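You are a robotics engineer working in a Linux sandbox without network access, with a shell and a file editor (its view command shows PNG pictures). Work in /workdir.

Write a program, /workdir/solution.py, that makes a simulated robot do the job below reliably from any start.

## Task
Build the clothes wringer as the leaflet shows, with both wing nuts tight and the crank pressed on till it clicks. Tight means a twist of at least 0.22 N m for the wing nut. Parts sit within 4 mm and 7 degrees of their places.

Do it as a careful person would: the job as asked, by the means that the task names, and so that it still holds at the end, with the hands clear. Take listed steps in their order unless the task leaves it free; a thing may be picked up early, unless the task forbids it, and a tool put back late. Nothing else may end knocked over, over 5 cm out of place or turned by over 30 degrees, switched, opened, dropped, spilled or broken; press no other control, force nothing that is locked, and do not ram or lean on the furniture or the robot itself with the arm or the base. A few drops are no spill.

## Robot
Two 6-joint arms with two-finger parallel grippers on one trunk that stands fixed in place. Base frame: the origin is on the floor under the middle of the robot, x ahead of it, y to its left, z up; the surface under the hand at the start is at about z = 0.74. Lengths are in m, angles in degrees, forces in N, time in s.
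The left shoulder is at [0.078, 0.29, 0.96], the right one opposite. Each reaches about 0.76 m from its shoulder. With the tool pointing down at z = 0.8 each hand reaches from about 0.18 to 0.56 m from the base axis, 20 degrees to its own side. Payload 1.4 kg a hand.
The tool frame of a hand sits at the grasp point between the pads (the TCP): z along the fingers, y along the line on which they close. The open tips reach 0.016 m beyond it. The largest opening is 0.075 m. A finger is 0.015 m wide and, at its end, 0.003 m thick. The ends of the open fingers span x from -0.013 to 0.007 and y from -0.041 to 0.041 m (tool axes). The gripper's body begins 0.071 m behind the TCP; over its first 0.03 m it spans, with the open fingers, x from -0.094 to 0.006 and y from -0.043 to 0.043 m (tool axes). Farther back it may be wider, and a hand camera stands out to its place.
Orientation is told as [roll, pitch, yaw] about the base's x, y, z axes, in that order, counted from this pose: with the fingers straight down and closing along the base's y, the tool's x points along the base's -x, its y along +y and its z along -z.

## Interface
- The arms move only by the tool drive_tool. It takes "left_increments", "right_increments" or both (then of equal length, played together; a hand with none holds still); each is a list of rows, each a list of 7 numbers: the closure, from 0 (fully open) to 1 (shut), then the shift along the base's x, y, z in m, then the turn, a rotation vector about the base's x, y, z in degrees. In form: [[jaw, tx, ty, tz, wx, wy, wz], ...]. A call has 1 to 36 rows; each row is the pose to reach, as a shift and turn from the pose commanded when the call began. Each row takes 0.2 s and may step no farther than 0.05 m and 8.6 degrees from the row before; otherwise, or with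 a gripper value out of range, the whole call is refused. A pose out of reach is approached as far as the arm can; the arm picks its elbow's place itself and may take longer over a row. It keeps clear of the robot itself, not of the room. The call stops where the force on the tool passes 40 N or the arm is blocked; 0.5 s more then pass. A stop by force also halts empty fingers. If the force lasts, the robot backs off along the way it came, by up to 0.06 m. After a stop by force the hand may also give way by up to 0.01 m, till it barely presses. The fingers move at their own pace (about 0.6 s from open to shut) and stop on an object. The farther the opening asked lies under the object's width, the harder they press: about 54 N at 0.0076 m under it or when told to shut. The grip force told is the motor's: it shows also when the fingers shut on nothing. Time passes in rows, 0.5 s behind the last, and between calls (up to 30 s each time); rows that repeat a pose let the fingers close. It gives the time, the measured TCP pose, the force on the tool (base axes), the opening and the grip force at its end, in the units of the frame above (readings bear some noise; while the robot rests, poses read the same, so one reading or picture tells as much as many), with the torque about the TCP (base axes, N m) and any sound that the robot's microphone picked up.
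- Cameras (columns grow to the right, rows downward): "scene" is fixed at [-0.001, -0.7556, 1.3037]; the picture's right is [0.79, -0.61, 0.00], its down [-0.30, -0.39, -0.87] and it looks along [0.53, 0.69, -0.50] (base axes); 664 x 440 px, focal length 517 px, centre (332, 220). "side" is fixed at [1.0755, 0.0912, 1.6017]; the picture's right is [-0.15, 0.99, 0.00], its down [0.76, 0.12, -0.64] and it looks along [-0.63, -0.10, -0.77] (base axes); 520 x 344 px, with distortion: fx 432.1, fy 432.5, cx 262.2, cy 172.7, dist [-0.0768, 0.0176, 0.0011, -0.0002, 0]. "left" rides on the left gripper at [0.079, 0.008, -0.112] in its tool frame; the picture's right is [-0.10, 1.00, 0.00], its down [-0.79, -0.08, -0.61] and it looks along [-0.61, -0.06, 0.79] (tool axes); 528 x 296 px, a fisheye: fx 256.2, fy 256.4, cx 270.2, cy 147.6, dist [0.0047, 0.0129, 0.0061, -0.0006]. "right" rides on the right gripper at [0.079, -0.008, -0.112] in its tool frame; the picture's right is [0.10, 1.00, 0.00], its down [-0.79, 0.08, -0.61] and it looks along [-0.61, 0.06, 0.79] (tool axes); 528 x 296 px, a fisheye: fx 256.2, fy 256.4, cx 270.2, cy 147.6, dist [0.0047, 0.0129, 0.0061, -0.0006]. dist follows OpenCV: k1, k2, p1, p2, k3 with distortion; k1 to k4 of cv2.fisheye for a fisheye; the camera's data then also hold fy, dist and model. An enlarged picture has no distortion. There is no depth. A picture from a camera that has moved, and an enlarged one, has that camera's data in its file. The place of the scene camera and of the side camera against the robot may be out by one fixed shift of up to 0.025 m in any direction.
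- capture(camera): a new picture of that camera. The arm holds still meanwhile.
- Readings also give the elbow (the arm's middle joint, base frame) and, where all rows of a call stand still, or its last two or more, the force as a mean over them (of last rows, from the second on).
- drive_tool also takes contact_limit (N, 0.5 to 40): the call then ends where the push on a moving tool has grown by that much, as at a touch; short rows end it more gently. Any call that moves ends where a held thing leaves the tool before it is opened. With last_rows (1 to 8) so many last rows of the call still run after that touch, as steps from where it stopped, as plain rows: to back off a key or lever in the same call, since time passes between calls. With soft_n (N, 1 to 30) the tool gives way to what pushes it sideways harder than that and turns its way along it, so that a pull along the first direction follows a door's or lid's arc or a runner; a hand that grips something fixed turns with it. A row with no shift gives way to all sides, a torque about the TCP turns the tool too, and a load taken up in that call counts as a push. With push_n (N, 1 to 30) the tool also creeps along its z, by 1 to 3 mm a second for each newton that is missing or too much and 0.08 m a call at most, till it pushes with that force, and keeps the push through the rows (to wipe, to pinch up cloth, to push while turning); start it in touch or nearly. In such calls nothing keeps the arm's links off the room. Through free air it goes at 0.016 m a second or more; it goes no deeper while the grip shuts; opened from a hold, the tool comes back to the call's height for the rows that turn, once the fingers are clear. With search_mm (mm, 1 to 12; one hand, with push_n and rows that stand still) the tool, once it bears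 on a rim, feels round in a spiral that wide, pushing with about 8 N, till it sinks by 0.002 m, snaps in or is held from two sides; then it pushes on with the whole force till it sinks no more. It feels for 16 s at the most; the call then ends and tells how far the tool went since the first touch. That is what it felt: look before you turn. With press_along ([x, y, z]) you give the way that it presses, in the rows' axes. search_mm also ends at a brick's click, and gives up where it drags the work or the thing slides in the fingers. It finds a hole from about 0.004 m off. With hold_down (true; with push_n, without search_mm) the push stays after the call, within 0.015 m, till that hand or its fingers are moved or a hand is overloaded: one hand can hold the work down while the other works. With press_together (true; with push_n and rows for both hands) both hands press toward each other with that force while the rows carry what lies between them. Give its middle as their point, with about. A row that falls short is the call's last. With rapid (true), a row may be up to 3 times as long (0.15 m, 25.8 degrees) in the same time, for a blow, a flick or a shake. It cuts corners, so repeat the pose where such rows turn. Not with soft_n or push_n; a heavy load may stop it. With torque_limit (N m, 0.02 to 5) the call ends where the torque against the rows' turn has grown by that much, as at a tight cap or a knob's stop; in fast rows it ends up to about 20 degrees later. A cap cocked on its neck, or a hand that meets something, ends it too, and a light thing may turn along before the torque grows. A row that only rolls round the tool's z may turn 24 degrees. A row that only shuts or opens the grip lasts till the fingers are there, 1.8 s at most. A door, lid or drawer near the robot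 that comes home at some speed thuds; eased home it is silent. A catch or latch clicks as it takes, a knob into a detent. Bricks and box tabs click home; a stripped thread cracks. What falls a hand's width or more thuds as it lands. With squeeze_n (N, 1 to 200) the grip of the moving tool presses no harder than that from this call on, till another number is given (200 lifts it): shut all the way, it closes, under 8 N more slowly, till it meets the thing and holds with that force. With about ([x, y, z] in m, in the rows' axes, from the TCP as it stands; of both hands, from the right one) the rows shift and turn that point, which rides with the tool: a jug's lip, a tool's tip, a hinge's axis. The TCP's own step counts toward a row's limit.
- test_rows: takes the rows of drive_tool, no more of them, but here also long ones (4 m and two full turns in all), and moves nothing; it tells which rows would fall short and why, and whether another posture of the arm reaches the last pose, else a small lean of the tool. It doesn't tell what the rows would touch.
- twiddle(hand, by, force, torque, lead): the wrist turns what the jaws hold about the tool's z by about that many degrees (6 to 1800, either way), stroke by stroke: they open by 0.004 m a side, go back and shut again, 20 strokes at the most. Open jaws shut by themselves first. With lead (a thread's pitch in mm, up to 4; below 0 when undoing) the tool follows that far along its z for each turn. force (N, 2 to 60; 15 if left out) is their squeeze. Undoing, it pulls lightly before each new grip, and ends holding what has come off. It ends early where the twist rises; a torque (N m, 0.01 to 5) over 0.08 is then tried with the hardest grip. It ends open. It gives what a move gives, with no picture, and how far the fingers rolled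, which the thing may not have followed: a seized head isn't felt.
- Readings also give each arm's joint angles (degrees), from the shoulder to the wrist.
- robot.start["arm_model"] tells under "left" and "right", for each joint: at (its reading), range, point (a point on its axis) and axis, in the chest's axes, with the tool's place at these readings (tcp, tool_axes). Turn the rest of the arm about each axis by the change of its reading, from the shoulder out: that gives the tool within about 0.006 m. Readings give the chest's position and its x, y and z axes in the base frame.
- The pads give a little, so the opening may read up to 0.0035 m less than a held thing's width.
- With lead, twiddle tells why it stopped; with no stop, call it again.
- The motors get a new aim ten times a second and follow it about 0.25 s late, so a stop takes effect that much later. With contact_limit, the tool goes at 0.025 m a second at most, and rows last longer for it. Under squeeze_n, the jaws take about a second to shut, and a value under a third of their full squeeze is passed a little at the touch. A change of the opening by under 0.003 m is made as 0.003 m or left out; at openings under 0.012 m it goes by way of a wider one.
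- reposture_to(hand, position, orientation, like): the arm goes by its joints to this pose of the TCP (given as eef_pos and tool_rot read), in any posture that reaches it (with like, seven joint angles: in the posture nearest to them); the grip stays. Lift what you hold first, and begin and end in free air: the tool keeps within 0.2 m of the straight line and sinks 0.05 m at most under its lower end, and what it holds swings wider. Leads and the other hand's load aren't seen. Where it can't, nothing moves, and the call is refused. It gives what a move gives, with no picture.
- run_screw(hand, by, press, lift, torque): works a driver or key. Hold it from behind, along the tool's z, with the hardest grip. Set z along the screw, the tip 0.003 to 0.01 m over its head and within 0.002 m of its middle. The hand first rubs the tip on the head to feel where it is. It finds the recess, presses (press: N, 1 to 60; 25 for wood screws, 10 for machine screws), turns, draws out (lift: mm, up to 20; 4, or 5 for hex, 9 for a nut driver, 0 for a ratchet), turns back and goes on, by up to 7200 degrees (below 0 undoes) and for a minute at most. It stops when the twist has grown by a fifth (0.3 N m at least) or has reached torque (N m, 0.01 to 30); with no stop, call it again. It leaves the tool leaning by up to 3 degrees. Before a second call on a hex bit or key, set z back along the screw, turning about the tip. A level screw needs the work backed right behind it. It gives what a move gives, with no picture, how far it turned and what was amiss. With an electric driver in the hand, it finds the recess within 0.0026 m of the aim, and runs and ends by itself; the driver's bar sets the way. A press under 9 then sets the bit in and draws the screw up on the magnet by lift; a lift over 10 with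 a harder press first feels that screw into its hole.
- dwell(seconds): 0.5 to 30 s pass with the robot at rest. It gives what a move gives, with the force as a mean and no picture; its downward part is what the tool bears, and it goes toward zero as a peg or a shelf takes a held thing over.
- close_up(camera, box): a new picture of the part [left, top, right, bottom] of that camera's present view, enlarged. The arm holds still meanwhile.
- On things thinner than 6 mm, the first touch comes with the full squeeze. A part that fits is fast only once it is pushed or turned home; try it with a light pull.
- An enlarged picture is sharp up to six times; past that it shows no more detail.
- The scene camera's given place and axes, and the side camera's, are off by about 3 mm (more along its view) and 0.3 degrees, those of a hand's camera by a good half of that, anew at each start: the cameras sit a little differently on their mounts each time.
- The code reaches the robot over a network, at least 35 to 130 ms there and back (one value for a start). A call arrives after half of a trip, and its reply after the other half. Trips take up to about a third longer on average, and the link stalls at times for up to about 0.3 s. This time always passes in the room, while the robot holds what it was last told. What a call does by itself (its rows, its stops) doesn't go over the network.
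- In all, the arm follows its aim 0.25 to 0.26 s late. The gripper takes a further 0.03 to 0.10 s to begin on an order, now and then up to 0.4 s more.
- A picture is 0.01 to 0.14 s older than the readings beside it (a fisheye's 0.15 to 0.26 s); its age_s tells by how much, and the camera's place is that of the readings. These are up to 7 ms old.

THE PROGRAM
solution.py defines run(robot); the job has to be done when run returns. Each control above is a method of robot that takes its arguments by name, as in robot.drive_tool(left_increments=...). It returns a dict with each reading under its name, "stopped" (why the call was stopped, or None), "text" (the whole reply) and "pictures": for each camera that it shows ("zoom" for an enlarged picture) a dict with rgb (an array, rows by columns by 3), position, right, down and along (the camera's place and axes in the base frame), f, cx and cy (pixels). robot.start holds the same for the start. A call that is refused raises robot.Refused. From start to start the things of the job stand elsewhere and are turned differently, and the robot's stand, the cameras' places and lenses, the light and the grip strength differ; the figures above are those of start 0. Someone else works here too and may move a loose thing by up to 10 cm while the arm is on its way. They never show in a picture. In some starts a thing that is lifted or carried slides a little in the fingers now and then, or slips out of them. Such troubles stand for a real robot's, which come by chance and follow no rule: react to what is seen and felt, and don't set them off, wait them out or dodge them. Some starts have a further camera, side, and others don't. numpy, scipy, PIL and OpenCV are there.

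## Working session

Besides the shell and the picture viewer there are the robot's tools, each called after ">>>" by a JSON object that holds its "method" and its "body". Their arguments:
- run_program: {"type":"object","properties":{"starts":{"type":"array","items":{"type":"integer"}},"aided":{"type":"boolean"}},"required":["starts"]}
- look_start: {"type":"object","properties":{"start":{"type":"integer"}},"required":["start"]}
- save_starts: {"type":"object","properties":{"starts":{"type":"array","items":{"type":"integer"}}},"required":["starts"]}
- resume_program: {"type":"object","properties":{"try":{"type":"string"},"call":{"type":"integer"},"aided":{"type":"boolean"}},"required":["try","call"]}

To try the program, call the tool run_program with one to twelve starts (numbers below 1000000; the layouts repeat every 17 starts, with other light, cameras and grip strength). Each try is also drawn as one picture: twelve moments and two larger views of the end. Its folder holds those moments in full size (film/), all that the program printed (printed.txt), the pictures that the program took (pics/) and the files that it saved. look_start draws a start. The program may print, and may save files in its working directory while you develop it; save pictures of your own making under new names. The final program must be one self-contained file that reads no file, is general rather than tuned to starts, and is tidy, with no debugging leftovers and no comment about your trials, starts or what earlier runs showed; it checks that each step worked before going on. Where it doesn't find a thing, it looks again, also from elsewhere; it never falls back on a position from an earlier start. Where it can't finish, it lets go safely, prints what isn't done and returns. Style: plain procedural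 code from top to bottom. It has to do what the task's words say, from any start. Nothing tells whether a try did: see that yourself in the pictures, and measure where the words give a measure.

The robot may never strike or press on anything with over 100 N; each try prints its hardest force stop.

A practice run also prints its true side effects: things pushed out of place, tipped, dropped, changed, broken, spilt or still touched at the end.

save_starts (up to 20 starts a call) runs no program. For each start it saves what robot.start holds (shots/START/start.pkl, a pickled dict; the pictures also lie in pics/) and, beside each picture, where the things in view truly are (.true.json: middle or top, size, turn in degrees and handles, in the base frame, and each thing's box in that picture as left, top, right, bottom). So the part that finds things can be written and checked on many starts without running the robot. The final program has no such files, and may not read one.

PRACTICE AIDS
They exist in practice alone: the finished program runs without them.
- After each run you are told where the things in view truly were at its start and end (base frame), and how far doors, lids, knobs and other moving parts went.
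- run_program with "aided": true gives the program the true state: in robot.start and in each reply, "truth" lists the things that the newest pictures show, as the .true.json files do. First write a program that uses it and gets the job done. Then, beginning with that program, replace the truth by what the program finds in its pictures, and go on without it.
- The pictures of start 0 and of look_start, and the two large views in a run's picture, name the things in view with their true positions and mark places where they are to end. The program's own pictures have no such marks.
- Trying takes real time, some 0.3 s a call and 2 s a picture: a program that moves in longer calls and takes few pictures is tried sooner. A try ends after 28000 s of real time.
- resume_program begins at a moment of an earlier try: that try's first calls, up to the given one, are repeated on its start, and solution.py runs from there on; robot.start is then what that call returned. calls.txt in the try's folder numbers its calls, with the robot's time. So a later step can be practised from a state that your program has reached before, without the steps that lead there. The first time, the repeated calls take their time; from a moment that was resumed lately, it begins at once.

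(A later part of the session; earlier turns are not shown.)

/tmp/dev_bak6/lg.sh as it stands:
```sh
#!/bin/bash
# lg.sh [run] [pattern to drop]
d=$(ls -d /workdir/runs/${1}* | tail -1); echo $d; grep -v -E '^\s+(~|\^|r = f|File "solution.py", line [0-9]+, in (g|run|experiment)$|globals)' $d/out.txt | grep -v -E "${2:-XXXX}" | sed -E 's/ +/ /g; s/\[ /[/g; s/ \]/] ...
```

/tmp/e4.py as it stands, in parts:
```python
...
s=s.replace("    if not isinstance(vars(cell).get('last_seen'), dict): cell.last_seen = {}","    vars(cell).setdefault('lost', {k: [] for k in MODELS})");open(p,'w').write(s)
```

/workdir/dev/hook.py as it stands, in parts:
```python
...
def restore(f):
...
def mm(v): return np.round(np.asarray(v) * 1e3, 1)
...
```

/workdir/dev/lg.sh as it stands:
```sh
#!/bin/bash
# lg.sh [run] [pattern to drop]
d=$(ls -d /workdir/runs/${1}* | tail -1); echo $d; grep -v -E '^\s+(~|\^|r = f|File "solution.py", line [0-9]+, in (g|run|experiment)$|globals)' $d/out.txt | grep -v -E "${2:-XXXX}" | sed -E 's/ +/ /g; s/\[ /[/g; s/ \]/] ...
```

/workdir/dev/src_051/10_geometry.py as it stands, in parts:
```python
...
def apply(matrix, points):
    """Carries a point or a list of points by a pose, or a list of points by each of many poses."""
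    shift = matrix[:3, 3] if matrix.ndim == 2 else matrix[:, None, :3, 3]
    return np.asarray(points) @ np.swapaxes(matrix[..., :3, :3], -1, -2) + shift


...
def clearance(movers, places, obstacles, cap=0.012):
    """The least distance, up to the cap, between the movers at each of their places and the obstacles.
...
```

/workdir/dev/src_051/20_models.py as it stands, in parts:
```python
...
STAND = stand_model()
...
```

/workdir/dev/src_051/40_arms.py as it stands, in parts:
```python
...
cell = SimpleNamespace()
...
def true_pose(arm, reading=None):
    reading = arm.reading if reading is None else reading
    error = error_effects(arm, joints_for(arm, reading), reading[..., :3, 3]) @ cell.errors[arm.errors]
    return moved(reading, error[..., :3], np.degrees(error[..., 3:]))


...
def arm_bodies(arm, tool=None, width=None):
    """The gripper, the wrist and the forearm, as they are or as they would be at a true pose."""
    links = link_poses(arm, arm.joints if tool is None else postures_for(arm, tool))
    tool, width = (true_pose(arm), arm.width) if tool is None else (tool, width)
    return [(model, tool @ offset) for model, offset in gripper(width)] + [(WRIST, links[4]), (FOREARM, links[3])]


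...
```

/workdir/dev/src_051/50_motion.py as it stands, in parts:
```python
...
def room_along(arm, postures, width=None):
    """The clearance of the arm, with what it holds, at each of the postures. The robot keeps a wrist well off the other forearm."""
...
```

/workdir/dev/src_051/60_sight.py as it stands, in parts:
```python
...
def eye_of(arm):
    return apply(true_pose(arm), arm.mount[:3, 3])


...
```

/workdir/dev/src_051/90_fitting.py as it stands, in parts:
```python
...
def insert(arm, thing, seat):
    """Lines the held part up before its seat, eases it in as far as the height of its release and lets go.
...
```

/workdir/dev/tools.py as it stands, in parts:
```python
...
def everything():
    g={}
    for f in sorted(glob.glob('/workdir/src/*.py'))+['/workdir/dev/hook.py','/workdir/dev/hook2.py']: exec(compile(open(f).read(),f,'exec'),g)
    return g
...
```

```bash
cd /workdir && cat dev/prune.py; python3 dev/prune.py 052 102:1130 102:1180 83:600 2>&1 | tail -3; du -sh .; dev/lg.sh 052_start85 " fit " | awk -F'[][ ]' '$2>=440 || $2==""' | cut -c1-170 | head -150
```

```text
# prune.py RUN : keeps only the states near troubles
import sys,glob,re,os,shutil
for d in glob.glob(f'/workdir/runs/{sys.argv[1]}*'):
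    last=0;keep=[]
    for l in open(d+'/out.txt'):
        m=re.match(r'\[(\d+) ',l)
        if m: last=int(m[1])
        elif re.match('[a-z ]+: ',l): keep.append(last)
    keep+= [int(a.split(':')[1]) for a in sys.argv[2:] if d.endswith('start'+a.split(':')[0])]
    for f in glob.glob(d+'/st/[0-9]*.pkl'):
        n=int(f[-8:-4])
        if not any(k-45<n<k+25 for k in keep): os.remove(f)
    shutil.rmtree(d+'/pics',ignore_errors=True)
3.5G	.
/workdir/runs/052_start85
[440 774s] post l True [-199.6 75.3 247.8]
[441 774s] M l UNSEEN L32 [-0.5 -127.2 182.8] [-0.3 -0.4 0.2] v [0.8] F [2. 2. 0.]
[442 774s] M l L32 [-0.9 -127.1 183.4] [-0.3 -0.1 0.2] v [0.5] F [2. 2. 0.]
[443 778s] settle r [0.8 0.5 3.9] [-0.1 -0.3 0.1]
[445 778s] M rl L18 [2.2 -126.5 175.5] [-0.3 8.4 -0.2] v [0.6] F [3. 1. 1.]
[446 782s] settle r [-0.1 0.5 -1.] [0.3 -0.1 -0.]
[448 782s] M rl L18 [-0.6 -125.5 168.7] [1. -7.2 0.2] v [0.8] F [-0. 0. 1.]
[451 786s] M rl L4 [-0.4 -125.1 158.3] [1.1 -7.8 0.1] v [0.7] F [0. -0. 2.]
[456 792s] M rl L0 [-0.3 -125.1 153.3] [-0.1 0.6 0.] v [0.6] F 
[456 792s] sits True [[-0.3, 0.9, 0.3]]
[456 792s] ended at [-0.3 -125.1 153.3] [-0.07 0.6 0.05]
[456 792s] == CK spring wall 2128 cpu 309
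[457 800s] TAKE r bridge [-17.5 -361.2 21.9] w56 tilt40 yaw-1 [0. 30. 9.]
[465 812s] took 55.1 [0. 0.1 1.4] [-0.2 0. 0.]
[467 814s] PASS [296.3 2.1 886.3] [57.99 -15.54 140.] tilt57 yaw100
[469 821s] TAKE l bridge [-255.7 -13.8 150.1] w12 tilt45 yaw-30 [-15. -40. 6.]
[478 834s] took 11.9 [1.2 -2.2 0.] [0. 0. 0.5]
[483 842s] INSERT l bridge [0. 0. 185.] h1 tilt89 yaw-1
[486 846s] M l L39 [-1.1 -2.7 222.9] [0.1 0.3 -0.5] v [3.5 3.9] F [0. 0. 0.]
[487 855s] post r True [-159.9 -272.2 292.2]
[488 855s] M r L39 [0.6 -6.1 219.9] [0.9 0.7 0.5] v [2.4 2.3] F [-0. 0. -0.]
[490 855s] M r L39 [1.1 -7.8 219.6] [0.7 1.1 -0.] v [1.4 1.5] F [-0. 0. -0.]
[491 864s] post r True [-194.3 -193.3 382.1]
[492 864s] M r NOFRAME L39 [1.2 -6. 218.8] [0.8 1. 0.1] v [1.3 1.3] F [-0. 0. -0.]
[494 864s] M r L39 [0.1 1.1 218.7] [0.8 1.7 -0.8] v [2.3 1.4] F [-0. 0. -0.]
[495 873s] post r True [-74.9 -266.3 383.5]
[496 873s] M r L39 [-1.5 0.9 219.] [0.9 2.1 -0.7] v [1.5 1.2] F [-1. 0. -0.]
[497 873s] M r NOFRAME L39 [-1.7 0.9 219.3] [1. 2.3 -0.6] v [1.3 1.2] F [-1. 0. -0.]
[498 877s] settle l [0.1 -0.7 -0.7] [0.2 -0. -0.3]
[500 877s] M lr NOFRAME L25 [0.5 -0.3 208.8] [0.3 -0.3 -0.2] v [1.3 1.3] F [0. -0. -0.]
[501 880s] settle l [-0.1 0.1 -0.6] [0.2 -0.1 0.]
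[503 880s] M lr NOFRAME L25 [-0.2 0.2 209.3] [0.2 -0.1 0.1] v [1.3 1.3] F [-0. -0. 1.]
[506 884s] M lr L11 [0.4 0.2 207.6] [-0.7 -1.9 0.] v [1.2 1.2] F [-1. -1. 2.]
[506 884s] RUB 2.0
[511 901s] M lr L11 [0.4 -1.7 203.9] [-0.8 -0.9 -0.5] v [1.2 1.2] F [3. -0. 1.]
[511 901s] RUB 3.5
[516 916s] M lr L11 [-0.6 -0.9 203.4] [-0.6 -1.2 -0.4] v [1.3 1.3] F [2. 1. 1.]
[516 916s] RUB 5.0
[521 933s] M lr L11 [-1.6 -0.9 198.6] [-0.2 -0.4 -0.4] v [1.3 1.3] F [-2. 1. -1.]
[526 940s] M lr L0 [-2.8 1.3 189.6] [-1.1 1.8 -1.4] v [1. 1.4] F 
[526 940s] sits False [[0.3, 1.7, 2.9], [-5.8, 0.8, 6.4]]
[530 958s] post l True [-55.8 198.2 434.9]
[533 958s] M l L0 [-4.5 0.9 189.9] [-2.8 2.3 -2.5] v [1.8 1.8] F 
[533 958s] sits False [[0.9, 1.6, -0.6], [-9.9, 0.3, 10.5]]
[534 966s] post l True [-82.5 88.1 481.2]
[537 966s] M l L0 [-2.9 1.1 186.5] [-2.9 0. -2.8] v [1.3 1.] F 
[537 966s] sits False [[3.2, 1.8, -4.9], [-8.9, 0.4, 7.9]]
[540 982s] post r True [-61. -104.5 481.6]
[543 982s] M r L0 [-4.5 -0.4 189.4] [-1.2 3.2 -2.3] v [0.8 0.9] F 
[543 982s] sits False [[0.6, 0.3, 2.8], [-9.6, -1.1, 6.1]]
bridge: the bridge sits amiss
[543 982s] RECOVER
[548 1001s] TAKE r bridge [-5.7 0. 202.] w56 tilt72 yaw83 [0. -30. 9.]
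bridge: the bridge is not where it was
[552 1008s] RECOVER
[556 1014s] SEARCH bridge
bridge: a bridge is missing
[612 1165s] RECOVER
[618 1184s] post l True [-137.7 239.3 345.1]
[621 1184s] M l L0 [-3.6 -1.1 188.9] [-1.8 1.4 -2.4] v [0.9 0.9] F 
[621 1184s] sits False [[1.6, -0.4, 0.3], [-8.9, -1.8, 7.4]]
[622 1195s] post l True [-49.6 199.7 427.6]
[625 1195s] M l L0 [-4.5 2. 189.2] [-2.8 2.8 -2.5] v [2.8 2.8] F 
[625 1195s] sits False [[0.9, 2.7, -1.1], [-9.8, 1.4, 9.5]]
[629 1213s] post r True [-125.7 -215.4 480.9]
[632 1213s] M r L0 [-3.9 0.7 188.7] [-1.1 2.1 -1.9] v [0.9 1.] F 
[632 1213s] sits False [[0.2, 1.3, 2.0], [-8.1, 0.1, 5.4]]
bridge: the bridge sits amiss
[632 1213s] RECOVER
[637 1235s] TAKE r bridge [-4.7 0.7 196.6] w12 tilt89 yaw-2 [15. 0. 6.]
[646 1250s] took 11.6 [2.2 0.3 0.] [0. 0. -0.2]
bridge: the right arm fell short of its goal
Giving up: the bridge could not be fitted
[650 1255s] PUT_AWAY
[651 1266s] STOPPED stopped in row 36 (right hand): the arm was blocked; the commanded pose is now the measured one
The right hand is not clear: the right arm was stopped: stopped in row 36 (right hand): the arm was blocked; the commanded pose is now the measured one
Not done: bridge, wing nut, wing nut, feed board, feed board, crank
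[651 1266s] END wall 3033 cpu 467
```

```bash
cd /workdir && python3 - <<'E'
import cv2,numpy as np,glob
L=[486,490,496,500,502,503,505,506,510,511,520,521,525,526,533,543,550,551,643,648]
import os
ims=[cv2.resize(cv2.imread(f'/workdir/runs/052_start85/ov/{n:04d}.jpg'),(380,380)) for n in L if os.path.exists(f'/workdir/runs/052_start85/ov/{n:04d}.jpg')]
while len(ims)%5: ims.append(ims[0]*0)
cv2.imwrite('/workdir/v/s.png',np.vstack([np.hstack(ims[i:i+5]) for i in range(0,len(ims),5)]))
E
dev/lg.sh 052_start85 | awk -F'[][ ]' '($2>=483 && $2<=526) || ($2>=545 && $2<=553) || $2>=636' | cut -c1-150
```

```text
[483 842s] fit l bridge 0.88 n139 x6 e61 [-0.3 -0.9 0.8] [0.4 -1.7 1.3]
[483 842s] INSERT l bridge [0. 0. 185.] h1 tilt89 yaw-1
[485 846s] fit l bridge 0.91 n139 x0 e69 [-0.3 -0.5 0.] [-0. -0.1 -0.]
[486 846s] fit l frame 0.91 n16 x0 e8 [0.3 0.1 1.] [0. -0. 0.1]
[486 846s] fit l bridge 0.91 n139 x0 e68 [0.1 -1. 0.] [-0. -0. 0.]
[486 846s] M l L39 [-1.1 -2.7 222.9] [0.1 0.3 -0.5] v [3.5 3.9] F [0. 0. 0.]
[487 855s] post r True [-159.9 -272.2 292.2]
[488 855s] fit r frame 0.63 n65 x1 e14 [1.2 -0.1 0.4] [-0.2 -0.1 0.]
[488 855s] fit r bridge 0.79 n105 x16 e33 [5.6 -6. -3.7] [0.3 0.5 -0.6]
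[488 855s] M r L39 [0.6 -6.1 219.9] [0.9 0.7 0.5] v [2.4 2.3] F [-0. 0. -0.]
[489 855s] fit r frame 0.77 n32 x1 e11 [-1. 0.3 -0.5] [0.1 0.2 0.2]
[489 855s] fit r bridge 0.79 n128 x6 e45 [1.5 -2.4 -1.7] [0.1 0.8 -0.1]
[490 855s] fit r frame 0.65 n157 x3 e34 [-0.5 0.8 -0.8] [-0.2 0.1 0.2]
[490 855s] fit r bridge 0.79 n158 x3 e57 [-1.4 -2.4 0.1] [-0.1 0.4 -0.6]
[490 855s] M r L39 [1.1 -7.8 219.6] [0.7 1.1 -0.] v [1.4 1.5] F [-0. 0. -0.]
[491 864s] post r True [-194.3 -193.3 382.1]
[492 864s] fit r frame 0.61 n32 x1 e6 [-0.4 1.2 0.5] [0.1 0.1 -0.1]
[492 864s] fit r bridge 0.65 n159 x23 e29 [-3.6 5.7 1.5] [0.6 0.1 0.]
[492 864s] M r NOFRAME L39 [1.2 -6. 218.8] [0.8 1. 0.1] v [1.3 1.3] F [-0. 0. -0.]
[493 864s] fit r frame 0.00 n0 x0 e-0 [0. 0. 0.] [0. 0. 0.]
[493 864s] fit r bridge 0.77 n65 x6 e21 [-1.3 1.8 0.9] [0.2 0.5 0.1]
[494 864s] fit r frame 0.58 n168 x33 e16 [2.3 -4.3 0.1] [0.1 -0.2 -0.1]
[494 864s] fit r frame 0.61 n166 x2 e30 BOLD [5. -3.6 -2.6] [-0.2 -0.3 -0.6]
[494 864s] fit r bridge 0.76 n208 x94 e39 [-3.2 4.8 0.5] [-0.3 0.6 -1.1]
[494 864s] fit r bridge 0.77 n208 x1 e73 BOLD [-3.5 4.6 0.7] [-0.6 0.7 -1.5]
[494 864s] M r L39 [0.1 1.1 218.7] [0.8 1.7 -0.8] v [2.3 1.4] F [-0. 0. -0.]
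[495 873s] post r True [-74.9 -266.3 383.5]
[496 873s] fit r frame 0.63 n37 x0 e8 [0.5 -0.3 -0.3] [-0. 0. -0.1]
[496 873s] fit r bridge 0.84 n157 x5 e65 [-2.4 1.4 0.7] [0.2 0.3 0.1]
[496 873s] M r L39 [-1.5 0.9 219.] [0.9 2.1 -0.7] v [1.5 1.2] F [-1. 0. -0.]
[497 873s] fit r frame 0.00 n0 x0 e-0 [0. 0. 0.] [0. 0. 0.]
[497 873s] fit r bridge 0.82 n179 x3 e72 [-0.1 -0.2 0.3] [0.3 0.6 -0.]
[497 873s] M r NOFRAME L39 [-1.7 0.9 219.3] [1. 2.3 -0.6] v [1.3 1.2] F [-1. 0. -0.]
[498 877s] settle l [0.1 -0.7 -0.7] [0.2 -0. -0.3]
[499 877s] fit l frame 0.63 n8 x0 e2 [-0.6 0.4 -0.8] [0. 0.1 -0.1]
[499 877s] fit l bridge 0.89 n131 x11 e58 [2. -2.9 -0.8] [0.3 -1. 0.1]
[500 877s] fit r frame 0.00 n0 x0 e-0 [0. 0. 0.] [0. 0. 0.]
[500 877s] fit r bridge 0.85 n179 x3 e75 [-0.7 -0.1 0.1] [0.2 0.6 0.]
[500 877s] M lr NOFRAME L25 [0.5 -0.3 208.8] [0.3 -0.3 -0.2] v [1.3 1.3] F [0. -0. -0.]
[501 880s] settle l [-0.1 0.1 -0.6] [0.2 -0.1 0.]
[502 880s] fit l frame 0.66 n9 x1 e2 [-1. 0.3 -1.8] [0. 0.1 0.]
[502 880s] fit l bridge 0.92 n134 x2 e66 [0.4 -1.5 -0.] [0.1 -0.4 0.1]
[503 880s] fit r frame 0.00 n0 x0 e-0 [0. 0. 0.] [0. 0. 0.]
[503 880s] fit r bridge 0.84 n180 x2 e76 [-0.7 -0.1 -0.] [0.1 0.4 0.1]
[503 880s] M lr NOFRAME L25 [-0.2 0.2 209.3] [0.2 -0.1 0.1] v [1.3 1.3] F [-0. -0. 1.]
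[505 884s] fit l frame 0.71 n39 x6 e10 [-0.7 1. -3.2] [0. 0.1 -0.]
[505 884s] fit l bridge 0.92 n132 x1 e65 [0.4 -1. 0.] [0.1 -0.2 -0.]
[506 884s] fit r frame 0.00 n0 x0 e-0 [0. 0. 0.] [0. 0. 0.]
[506 884s] fit r bridge 0.84 n172 x2 e72 [-0.8 -0.4 -0.1] [0.2 0.4 0.1]
[506 884s] M lr L11 [0.4 0.2 207.6] [-0.7 -1.9 0.] v [1.2 1.2] F [-1. -1. 2.]
[506 884s] RUB 2.0
[510 901s] fit l frame 0.71 n32 x8 e7 [-0.6 1. -2.1] [0.1 0.1 -0.]
[510 901s] fit l bridge 0.88 n128 x3 e58 [-0.8 1.5 -0.3] [0.1 -0.1 0.]
[511 901s] fit r frame 0.00 n0 x0 e-0 [0. 0. 0.] [0. 0. 0.]
[511 901s] fit r bridge 0.82 n167 x4 e66 [1.4 0.3 0.1] [0.3 0.2 -0.1]
[511 901s] M lr L11 [0.4 -1.7 203.9] [-0.8 -0.9 -0.5] v [1.2 1.2] F [3. -0. 1.]
[511 901s] RUB 3.5
[515 916s] fit l frame 0.70 n37 x2 e10 [0.1 -0. 0.8] [0. 0.1 -0.]
[515 916s] fit l bridge 0.89 n128 x5 e59 [-1.6 2. -0.3] [-0. -0. -0.1]
[516 916s] fit r frame 0.00 n0 x0 e-0 [0. 0. 0.] [0. 0. 0.]
[516 916s] fit r bridge 0.87 n182 x36 e69 [0.3 -1.5 0.1] [0.3 0. -1.4]
[516 916s] M lr L11 [-0.6 -0.9 203.4] [-0.6 -1.2 -0.4] v [1.3 1.3] F [2. 1. 1.]
[516 916s] RUB 5.0
[520 933s] fit l frame 0.63 n30 x0 e6 [0.2 0.6 0.1] [0. 0.1 -0.]
[520 933s] fit l bridge 0.87 n128 x7 e55 [-2.1 2.4 -0.2] [-0.1 -0.1 -0.2]
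[521 933s] fit r frame 0.00 n0 x0 e-0 [0. 0. 0.] [0. 0. 0.]
[521 933s] fit r bridge 0.63 n184 x58 e19 [1.5 0.4 -1.1] [1. 0.3 -1.5]
[521 933s] M lr L11 [-1.6 -0.9 198.6] [-0.2 -0.4 -0.4] v [1.3 1.3] F [-2. 1. -1.]
[525 940s] fit l frame 0.63 n72 x11 e12 [1.4 -2.6 -1.8] [0.3 0.3 -0.2]
[525 940s] fit l bridge 0.90 n142 x14 e64 [1.7 4.2 3.8] [-1.3 2. -0.8]
[526 940s] fit r frame 0.77 n107 x4 e36 [0.3 0.3 -2.] [0.4 -0. -0.1]
[526 940s] fit r bridge 0.87 n309 x11 e134 [-1.1 -2.3 1.9] [-0.3 -0.3 -1.6]
[526 940s] M lr L0 [-2.8 1.3 189.6] [-1.1 1.8 -1.4] v [1. 1.4] F 
[526 940s] sits False [[0.3, 1.7, 2.9], [-5.8, 0.8, 6.4]]
bridge: the bridge sits amiss
[547 997s] fit l frame 0.71 n78 x1 e22 [-0.5 -1.3 -0.2] [-0. 0.2 -0.1]
[548 1001s] TAKE r bridge [-5.7 0. 202.] w56 tilt72 yaw83 [0. -30. 9.]
[551 1006s] fit r bridge 0.24 n144 x21 e-33 [-13.8 -3.2 -10.6] [0.1 -0.2 2.8]
[551 1006s] fit r bridge 0.25 n121 x30 e-30 BOLD [-29.3 -26.8 -11.9] [-0.9 -0.1 2.3]
bridge: the bridge is not where it was
[552 1008s] RECOVER
bridge: a bridge is missing
bridge: the bridge sits amiss
[636 1230s] fit l frame 0.71 n75 x1 e21 [1.3 0.5 -1.] [0.1 0.2 0.]
[637 1235s] TAKE r bridge [-4.7 0.7 196.6] w12 tilt89 yaw-2 [15. 0. 6.]
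[640 1241s] fit r bridge 0.95 n160 x8 e81 [6.7 -15.2 -1.5] [0.1 1.6 -0.2]
[642 1244s] fit r bridge 0.98 n161 x5 e88 [-2.6 4.6 0.1] [-0. 0.8 0.4]
[644 1246s] fit r bridge 0.93 n159 x86 e52 [-0.6 0.2 -1.8] [0. 2.8 0.3]
[644 1246s] fit r bridge 0.92 n159 x14 e74 BOLD [-2.8 1.5 0.4] [0. -1.1 0.8]
[646 1250s] took 11.6 [2.2 0.3 0.] [0. 0. -0.2]
bridge: the right arm fell short of its goal
Giving up: the bridge could not be fitted
[650 1255s] PUT_AWAY
[651 1266s] STOPPED stopped in row 36 (right hand): the arm was blocked; the commanded pose is now the measured one
The right hand is not clear: the right arm was stopped: stopped in row 36 (right hand): the arm was blocked; the commanded pose is now the measured on
Not done: bridge, wing nut, wing nut, feed board, feed board, crank
[651 1266s] END wall 3033 cpu 467
```

View /workdir/v/s.png

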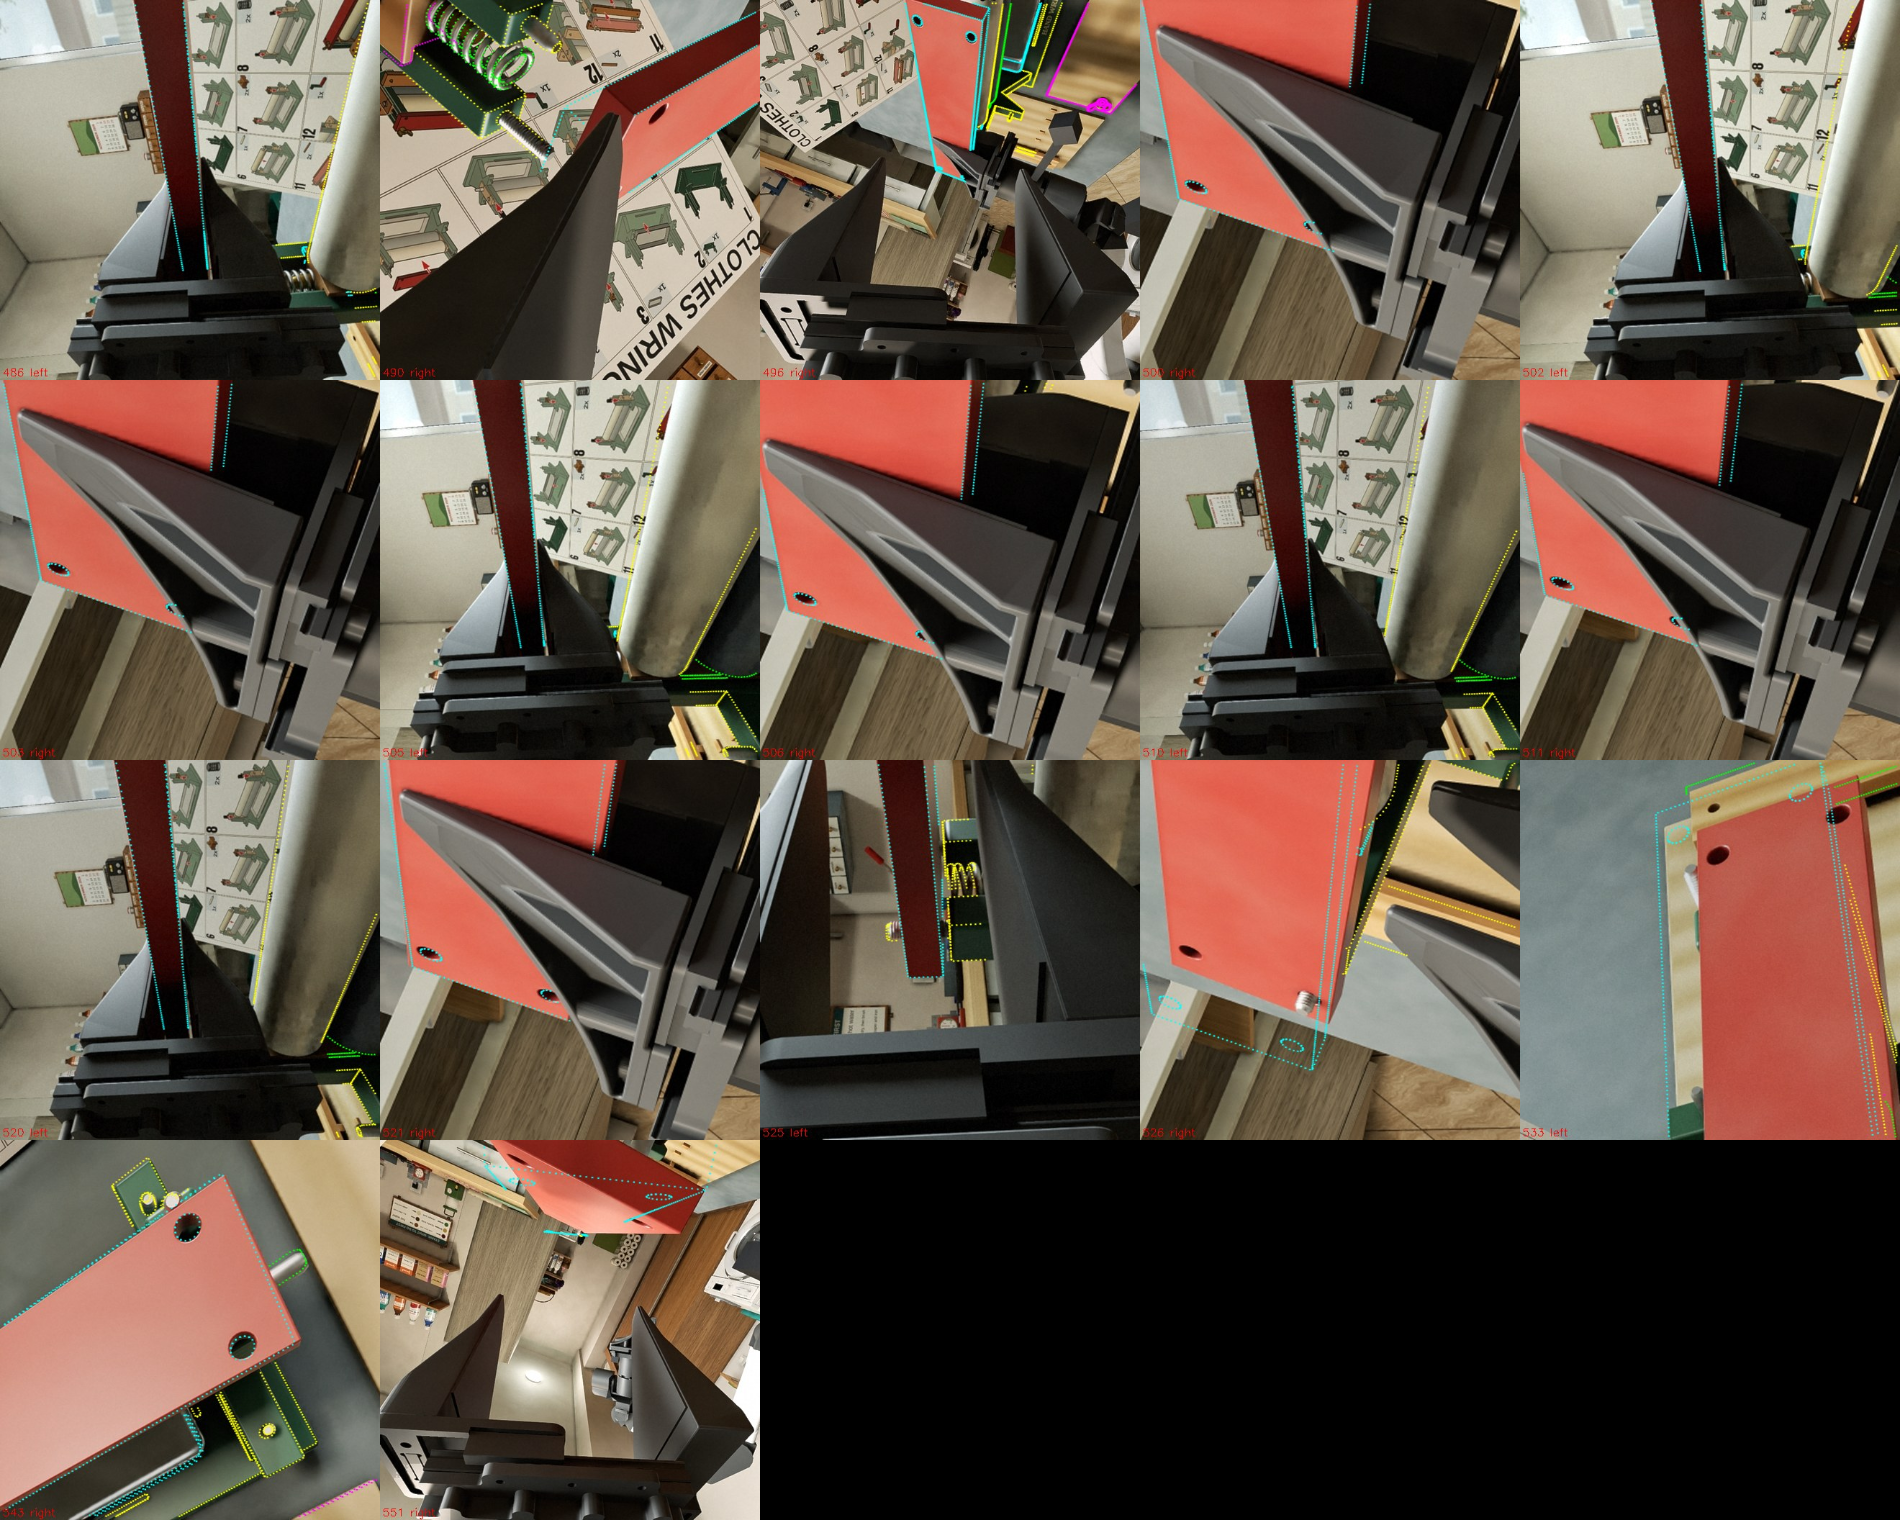

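```bash
cd /workdir && dev/lg.sh 052_start88 " fit |swing" | awk -F'[][ ]' '$2>=655 || $2==""' | cut -c1-260 | tail -48;  dev/lg.sh 052_start92 " fit " | awk -F'[][ ]' '($2>=1120 && $2<=1175)' | cut -c1-200
```

```text
/workdir/runs/052_start88
[655 1188s] STROKE [-20.7 125.9 197.3] 14 [1.3 3.6 0.6] [0.1 -0.5 0.] 19
[661 1202s] STROKE [-20.7 126. 197.1] -79 [-0.8 -3.8 -2.6] [0.3 0.3 -0.1] 14
[666 1211s] STROKE [-20.7 126. 196.9] -163 [1.7 4.2 0.6] [0.1 -0.5 0.] 21
[668 1217s] STOPPED stopped in row 6 (left hand): the torque grew by the amount asked; the commanded pose is now the measured one
[670 1220s] STOPPED stopped in row 3 (left hand): the torque grew by the amount asked; the commanded pose is now the measured one
[675 1227s] == CK wing nut wall 3177 cpu 393
[676 1232s] TAKE r wing nut [-209.2 -145.2 13.9] w11 tilt2 yaw19 [1.8 10.6 5.5]
[684 1245s] took 10.1 [-0.9 -0.2 0.] [0. 0. -0.1]
[686 1247s] SETDOWN [-199.5 -46. 13.3] tilt62 yaw-38
[692 1259s] SOUND right hand out of reach, approached as far as the arm can: row 3 (row 3: the arm would meet the robot's body; short by 0.004 m and 1.0 degrees)
wing nut: the right arm was stopped: a pose was out of reach
[692 1259s] RECOVER
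[696 1263s] SOUND right hand out of reach, approached as far as the arm can: row 1 (row 1: the arm would meet the robot's body; short by 0.011 m and 2.0 degrees)
wing nut: the right arm was stopped: a pose was out of reach
[696 1263s] RECOVER
[700 1267s] SOUND right hand out of reach, approached as far as the arm can: row 1 (row 1: the arm would meet the robot's body; short by 0.006 m and 1.0 degrees)
wing nut: the right arm was stopped: a pose was out of reach
[700 1267s] RECOVER
[704 1271s] SOUND right hand out of reach, approached as far as the arm can: row 1 (row 1: the arm would meet the robot's body; short by 0.011 m and 2.0 degrees)
wing nut: the right arm was stopped: a pose was out of reach
[704 1271s] RECOVER
[708 1275s] SOUND right hand out of reach, approached as far as the arm can: row 1 (row 1: the arm would meet the robot's body; short by 0.011 m and 2.0 degrees)
wing nut: the right arm was stopped: a pose was out of reach
[708 1275s] RECOVER
[712 1279s] SOUND right hand out of reach, approached as far as the arm can: row 1 (row 1: the arm would meet the robot's body; short by 0.012 m and 3.0 degrees)
wing nut: the right arm was stopped: a pose was out of reach
[712 1279s] RECOVER
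[716 1283s] SOUND right hand out of reach, approached as far as the arm can: row 1 (row 1: the arm would meet the robot's body; short by 0.007 m and 1.0 degrees)
wing nut: the right arm was stopped: a pose was out of reach
[716 1283s] RECOVER
[720 1287s] SOUND right hand out of reach, approached as far as the arm can: row 1 (row 1: the arm would meet the robot's body; short by 0.006 m and 1.0 degrees)
wing nut: the right arm was stopped: a pose was out of reach
Giving up: the wing nut could not be fitted
Not done: wing nut, feed board, feed board, crank
[723 1296s] END wall 3263 cpu 403
[1121 2182s] PASS [390.8 118.7 863.3] [46.59 173.87 -0.] tilt90 yaw11
[1124 2192s] TAKE l crank [-220.1 141.8 150.4] w21 tilt32 yaw-124 [0. 4. 0.]
[1133 2204s] took 21.3 [0. -0.6 -0.2] [0.1 0. 0.]
[1139 2216s] PASS [408.3 94.1 871.3] [69.18 119.82 -28.65] tilt52 yaw-99
[1141 2224s] TAKE r crank [-223.6 139.7 149.4] w21 tilt79 yaw79 [0. -40. -54.5]
[1149 2236s] took 20.7 [-0.4 0.8 0.3] [0.2 -0. 0.3]
[1154 2244s] INSERT r crank [1.1 -168. 89.1] h6 tilt67 yaw42
[1155 2248s] STOPPED stopped in row 13 (right hand): the held thing left the tool; the commanded pose is now the measured one
[1155 2248s] SOUND heard: thud
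[1155 2248s] RECOVER
[1156 2249s] SOUND heard: thud, thud, thud
[1157 2250s] RECOVER
[1161 2256s] SEARCH crank
```

```bash
cd /workdir && ls runs/052_start88/st | tail -30 | tr '\n' ' '; cat > /tmp/t.py <<'E'
import sys;sys.path.insert(0,'/workdir/dev')
from tools import *
g=everything();globals().update(g)
for f in sorted(glob.glob('runs/052_start88/st/0*.pkl'))[-4:]:
    d=restore(f)
    arm=cell.arms[1]
    T=true_pose(arm)
    print(f,mm(T[:3,3]),mm(arm.reading[:3,3]),arm.joints.round(1),'eye',mm(eye_of(arm)), 'room',mm(room_along(arm,[arm.joints])))
    for nm,(m,p) in zip('f f h c w fo'.split(),arm_bodies(arm)):
        c=apply(p,m.corners); print('  ',nm,'minx',mm(c[c[:,0].argmin()]),'minz',mm(c[c[:,2].argmin()]), 'stand',mm(clearance([(m,p)],np.eye(4)[None],[(STAND,np.eye(4))],.1)))
E
python3 /tmp/t.py; dev/lg.sh 052_start88 | awk -F'[][ ]' '$2>=684 && $2<=697' | cut -c1-200; tail -22 runs/052_start88/sag.txt | cut -c1-200; grep -h "robot's body" runs/0[45]*/out.txt | cut -c1-200 | wc -l
```

```text
0650.pkl 0655.pkl 0660.pkl 0666.pkl 0673.pkl 0679.pkl 0681.pkl 0683.pkl 0686.pkl 0688.pkl ck0035.pkl ck0065.pkl ck0098.pkl ck0139.pkl ck0185.pkl ck0218.pkl ck0261.pkl ck0302.pkl ck0338.pkl ck0374.pkl ck0405.pkl ck0433.pkl ck0488.pkl ck0675.pkl runs/052_start88/st/0681.pkl [ 336.9 -132.3  800.4] [ 343.9 -120.7  802.6] [32.  29.7 95.  50.2  0.9 -0.8] eye [ 266.3 -180.3  913.2] room [19.8]
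   f minx [ 309.2 -103.3  871.4] minz [ 323.9 -120.3  784.3] stand [100.]
   f minx [ 336.6 -155.5  870.9] minz [ 340.1 -151.3  784.1] stand [100.]
   h minx [307.9 -98.6 888.4] minz [ 349.3 -176.   864.8] stand [100.]
   c minx [ 237.  -161.9  922.1] minz [ 270.3 -191.7  902.8] stand [69.]
   w minx [ 308.9 -100.  1080.3] minz [ 360.3 -157.5  932.9] stand [100.]
   fo minx [ 121.  -212.5 1174.8] minz [ 346.9 -170.6 1026.9] stand [100.]
runs/052_start88/st/0683.pkl [ 340.  -133.3  772.5] [ 346.9 -121.8  774.8] [31.9 33.5 96.4 44.8  0.2 -1. ] eye [ 268.4 -180.5  885. ] room [5.5]
   f minx [ 311.6 -103.8  843. ] minz [ 326.2 -119.8  756.2] stand [100.]
   f minx [ 339.  -155.9  843.3] minz [ 342.5 -150.8  756.4] stand [100.]
   h minx [310.1 -98.9 860. ] minz [310.9 -98.5 837. ] stand [100.]
   c minx [ 239.  -162.1  893.6] minz [ 252.9 -154.8  874.6] stand [60.3]
   w minx [ 310.   -99.8 1052.5] minz [ 361.7 -157.1  905.1] stand [100.]
   fo minx [ 133.  -205.2 1170.4] minz [ 346.6 -171.2 1003.5] stand [100.]
runs/052_start88/st/0686.pkl [ 341.2 -132.9  810.8] [ 348.8 -121.8  813.5] [31.8 28.5 93.8 51.9  0.  -1.1] eye [ 268.9 -180.   922.8] room [25.]
   f minx [ 317.7 -113.5  881.1] minz [ 332.9 -129.6  794.5] stand [100.]
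   f minx [ 334.4 -145.3  881.4] minz [ 338.5 -140.2  794.6] stand [100.]
   h minx [310.7 -98.4 898. ] minz [311.7 -98.1 875. ] stand [100.]
   c minx [ 239.4 -161.6  931.1] minz [ 253.5 -154.4  912.3] stand [71.4]
   w minx [ 309.9 -100.3 1091. ] minz [ 362.5 -157.1  943.8] stand [100.]
   fo minx [ 117.8 -214.8 1175.3] minz [ 348.7 -170.4 1036.2] stand [100.]
runs/052_start88/st/0688.pkl [341.2 -32.  788. ] [336.6 -20.4 787.1] [ 64.8  61.3  62.6  73.6 -58.8  30.1] eye [209.  -32.  838.1] room [15.2]
   f minx [279.   12.  796.8] minz [346.1 -42.3 773.3] stand [100.]
   f minx [288.4  -3.5 827.8] minz [349.2 -47.5 783.6] stand [100.]
   h minx [214.7  95.  869.2] minz [280.   17.1 780. ] stand [37.1]
   c minx [183.2 -26.3 814. ] minz [206.8 -26.  807. ] stand [15.2]
   w minx [192.7  70.4 852.9] minz [317.1 160.8 808.3] stand [22.9]
   fo minx [ 106.9 -102.2 1071.7] minz [274.9  57.3 926.8] stand [46.3]
[684 1245s] took 10.1 [-0.9 -0.2 0.] [0. 0. -0.1]
[686 1247s] fit r wing nut 0.69 n84 x0 e22 [0.5 0.3 0.2] [0.1 -0.7 -0.3]
[686 1247s] SETDOWN [-199.5 -46. 13.3] tilt62 yaw-38
[688 1253s] fit r wing nut 0.69 n86 x1 e23 [-0.6 0.1 0.3] [-0.6 -0.8 -1.]
[692 1259s] SOUND right hand out of reach, approached as far as the arm can: row 3 (row 3: the arm would meet the robot's body; short by 0.004 m and 1.0 degrees)
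[692 1259s] RECOVER
[696 1263s] SOUND right hand out of reach, approached as far as the arm can: row 1 (row 1: the arm would meet the robot's body; short by 0.011 m and 2.0 degrees)
[696 1263s] RECOVER
follow 1 0 21.417 42.127 77.588 49.592 -49.059 77.228 21.693 43.268 76.615 50.681 -49.2 77.77 1.0 1.0 -1.0 1.0 -1.0 1.0 -0.039 -0.041 0.184 0.085 -0.08 -0.098
follow 1 0 17.341 45.846 78.178 41.109 -47.806 71.739 17.16 46.895 78.499 40.802 -47.198 71.406 -1.0 1.0 1.0 -1.0 1.0 -1.0 -0.015 0.261 -0.311 0.613 0.213 0.084
follow 1 0 14.4 48.758 78.405 34.79 -47.16 67.482 14.128 49.685 78.624 34.591 -46.52 67.306 -1.0 1.0 1.0 -1.0 1.0 -1.0 0.065 0.288 -0.184 0.144 0.154 0.058
follow 1 0.0 14.213 44.591 76.735 40.381 -46.881 67.512 13.997 43.404 76.178 41.086 -46.399 67.22 -1.0 -1.0 -1.0 1.0 1.0 -1.0 -0.022 0.21 -0.217 -0.087 0.158 0.16
follow 1 0.0 -30.797 20.61 74.032 46.412 37.665 -37.247 -30.564 21.698 73.109 46.383 37.397 -37.025 1.0 1.0 -1.0 -1.0 -1.0 1.0 -0.022 -0.243 -0.139 0.292 0.158 0.16
follow -1 0 18.21 39.904 47.978 54.72 56.418 53.688 18.428 40.592 47.93 54.086 56.604 54.474 1.0 1.0 -1.0 -1.0 1.0 1.0 0.086 0.346 -0.245 0.388 -0.111 0.191
settle 1 0.0 -30.377 22.19 75.061 44.61 37.35 -37.853 -30.09 22.991 75.454 44.455 36.925 -38.342 1.0 1.0 1.0 -1.0 -1.0 -1.0 -0.039 0.163 -0.373 0.242 0.196 -0.063
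settle 1 0.0 -30.33 22.246 75.166 44.659 37.076 -37.888 -30.025 22.956 75.591 44.472 36.714 -38.389 1.0 1.0 1.0 -1.0 -1.0 -1.0 -0.007 0.085 -0.152 0.139 0.097 -0.095
follow 1 0 -5.526 20.395 74.449 49.878 -38.527 42.276 -5.118 19.37 74.031 50.696 -39.056 42.937 1.0 -1.0 -1.0 1.0 -1.0 1.0 0.015 -0.003 -0.063 0.085 0.112 -0.113
follow -1 0 -28.452 -13.357 86.163 83.524 1.153 -7.651 -28.51 -13.713 86.494 84.166 0.654 -7.999 -1.0 -1.0 1.0 1.0 -1.0 -1.0 -0.018 0.061 0.209 -0.152 -0.24 0.341
follow 1 0 -34.308 24.563 81.436 25.955 60.209 -37.783 -33.931 25.461 80.728 25.82 59.506 -37.543 1.0 1.0 -1.0 -1.0 -1.0 1.0 0.095 -0.193 0.003 0.423 -0.001 0.163
follow 1 0 -7.325 18.632 99.117 -0.74 -43.193 20.851 -6.978 19.379 98.869 -0.256 -43.633 21.067 1.0 1.0 -1.0 1.0 -1.0 1.0 0.096 0.046 -0.18 0.208 -0.156 -0.049
follow 1 0 -17.812 8.774 111.718 -13.133 -2.547 2.236 -17.787 8.202 111.882 -11.666 -3.472 2.737 1.0 -1.0 1.0 1.0 1.0 1.0 0.076 0.011 0.087 0.226 -0.019 -0.13
follow 1 0 29.466 -12.803 85.258 87.633 0.817 4.108 29.956 -13.28 85.063 88.113 -0.364 4.687 1.0 -1.0 -1.0 1.0 1.0 1.0 -0.156 0.128 -0.174 0.92 -0.317 -0.13
follow -1 0 31.945 24.716 92.002 58.482 -0.087 -0.154 32.098 25.655 92.369 58.075 -0.583 0.039 1.0 1.0 1.0 -1.0 -1.0 1.0 0.15 0.294 -0.021 0.229 -0.085 0.125
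follow -1 0 31.965 29.691 94.983 50.238 0.874 -0.832 32.003 30.479 95.385 49.629 1.019 -1.182 1.0 1.0 1.0 -1.0 1.0 -1.0 -0.044 0.221 -0.064 -0.041 -0.037 -0.093
follow -1 0 31.895 33.54 96.391 44.771 0.193 -1.001 31.888 34.355 96.704 44.209 -0.158 -1.119 1.0 1.0 1.0 -1.0 -0.378 -1.0 -0.044 0.093 -0.053 -0.264 -0.246 -0.007
follow -1 0.0 31.826 28.529 93.823 51.948 0.007 -1.069 31.868 27.868 93.124 52.508 -0.202 -1.148 1.0 -1.0 -1.0 1.0 -0.378 -1.0 -0.044 0.073 -0.112 -0.298 0.016 -0.007
follow -1 0.0 64.761 61.258 62.613 73.624 -58.778 30.138 65.067 62.159 61.96 74.17 -59.432 30.952 1.0 1.0 -1.0 1.0 -1.0 1.0 -0.044 0.084 -0.208 0.128 0.016 -0.007
follow -1 0.0 64.965 63.552 63.706 69.463 -59.036 29.318 65.203 64.601 63.958 68.954 -59.533 28.969 1.0 1.0 1.0 -1.0 -1.0 -1.0 0.005 0.131 -0.204 0.246 -0.117 0.302
follow -1 0 67.837 64.841 58.784 77.32 -59.226 33.814 67.952 65.665 58.22 77.607 -58.398 34.215 1.0 1.0 -1.0 1.0 1.0 1.0 -0.028 0.249 -0.2 -0.107 -0.117 0.113
follow -1 0 -28.258 -13.437 86.362 84.264 3.024 -7.148 -27.962 -12.166 85.861 84.149 2.089 -7.618 -0.874 -0.912 1.0 -1.0 1.0 -0.99 -0.124 0.126 -0.14 -0.006 0.208 0.049
9
```

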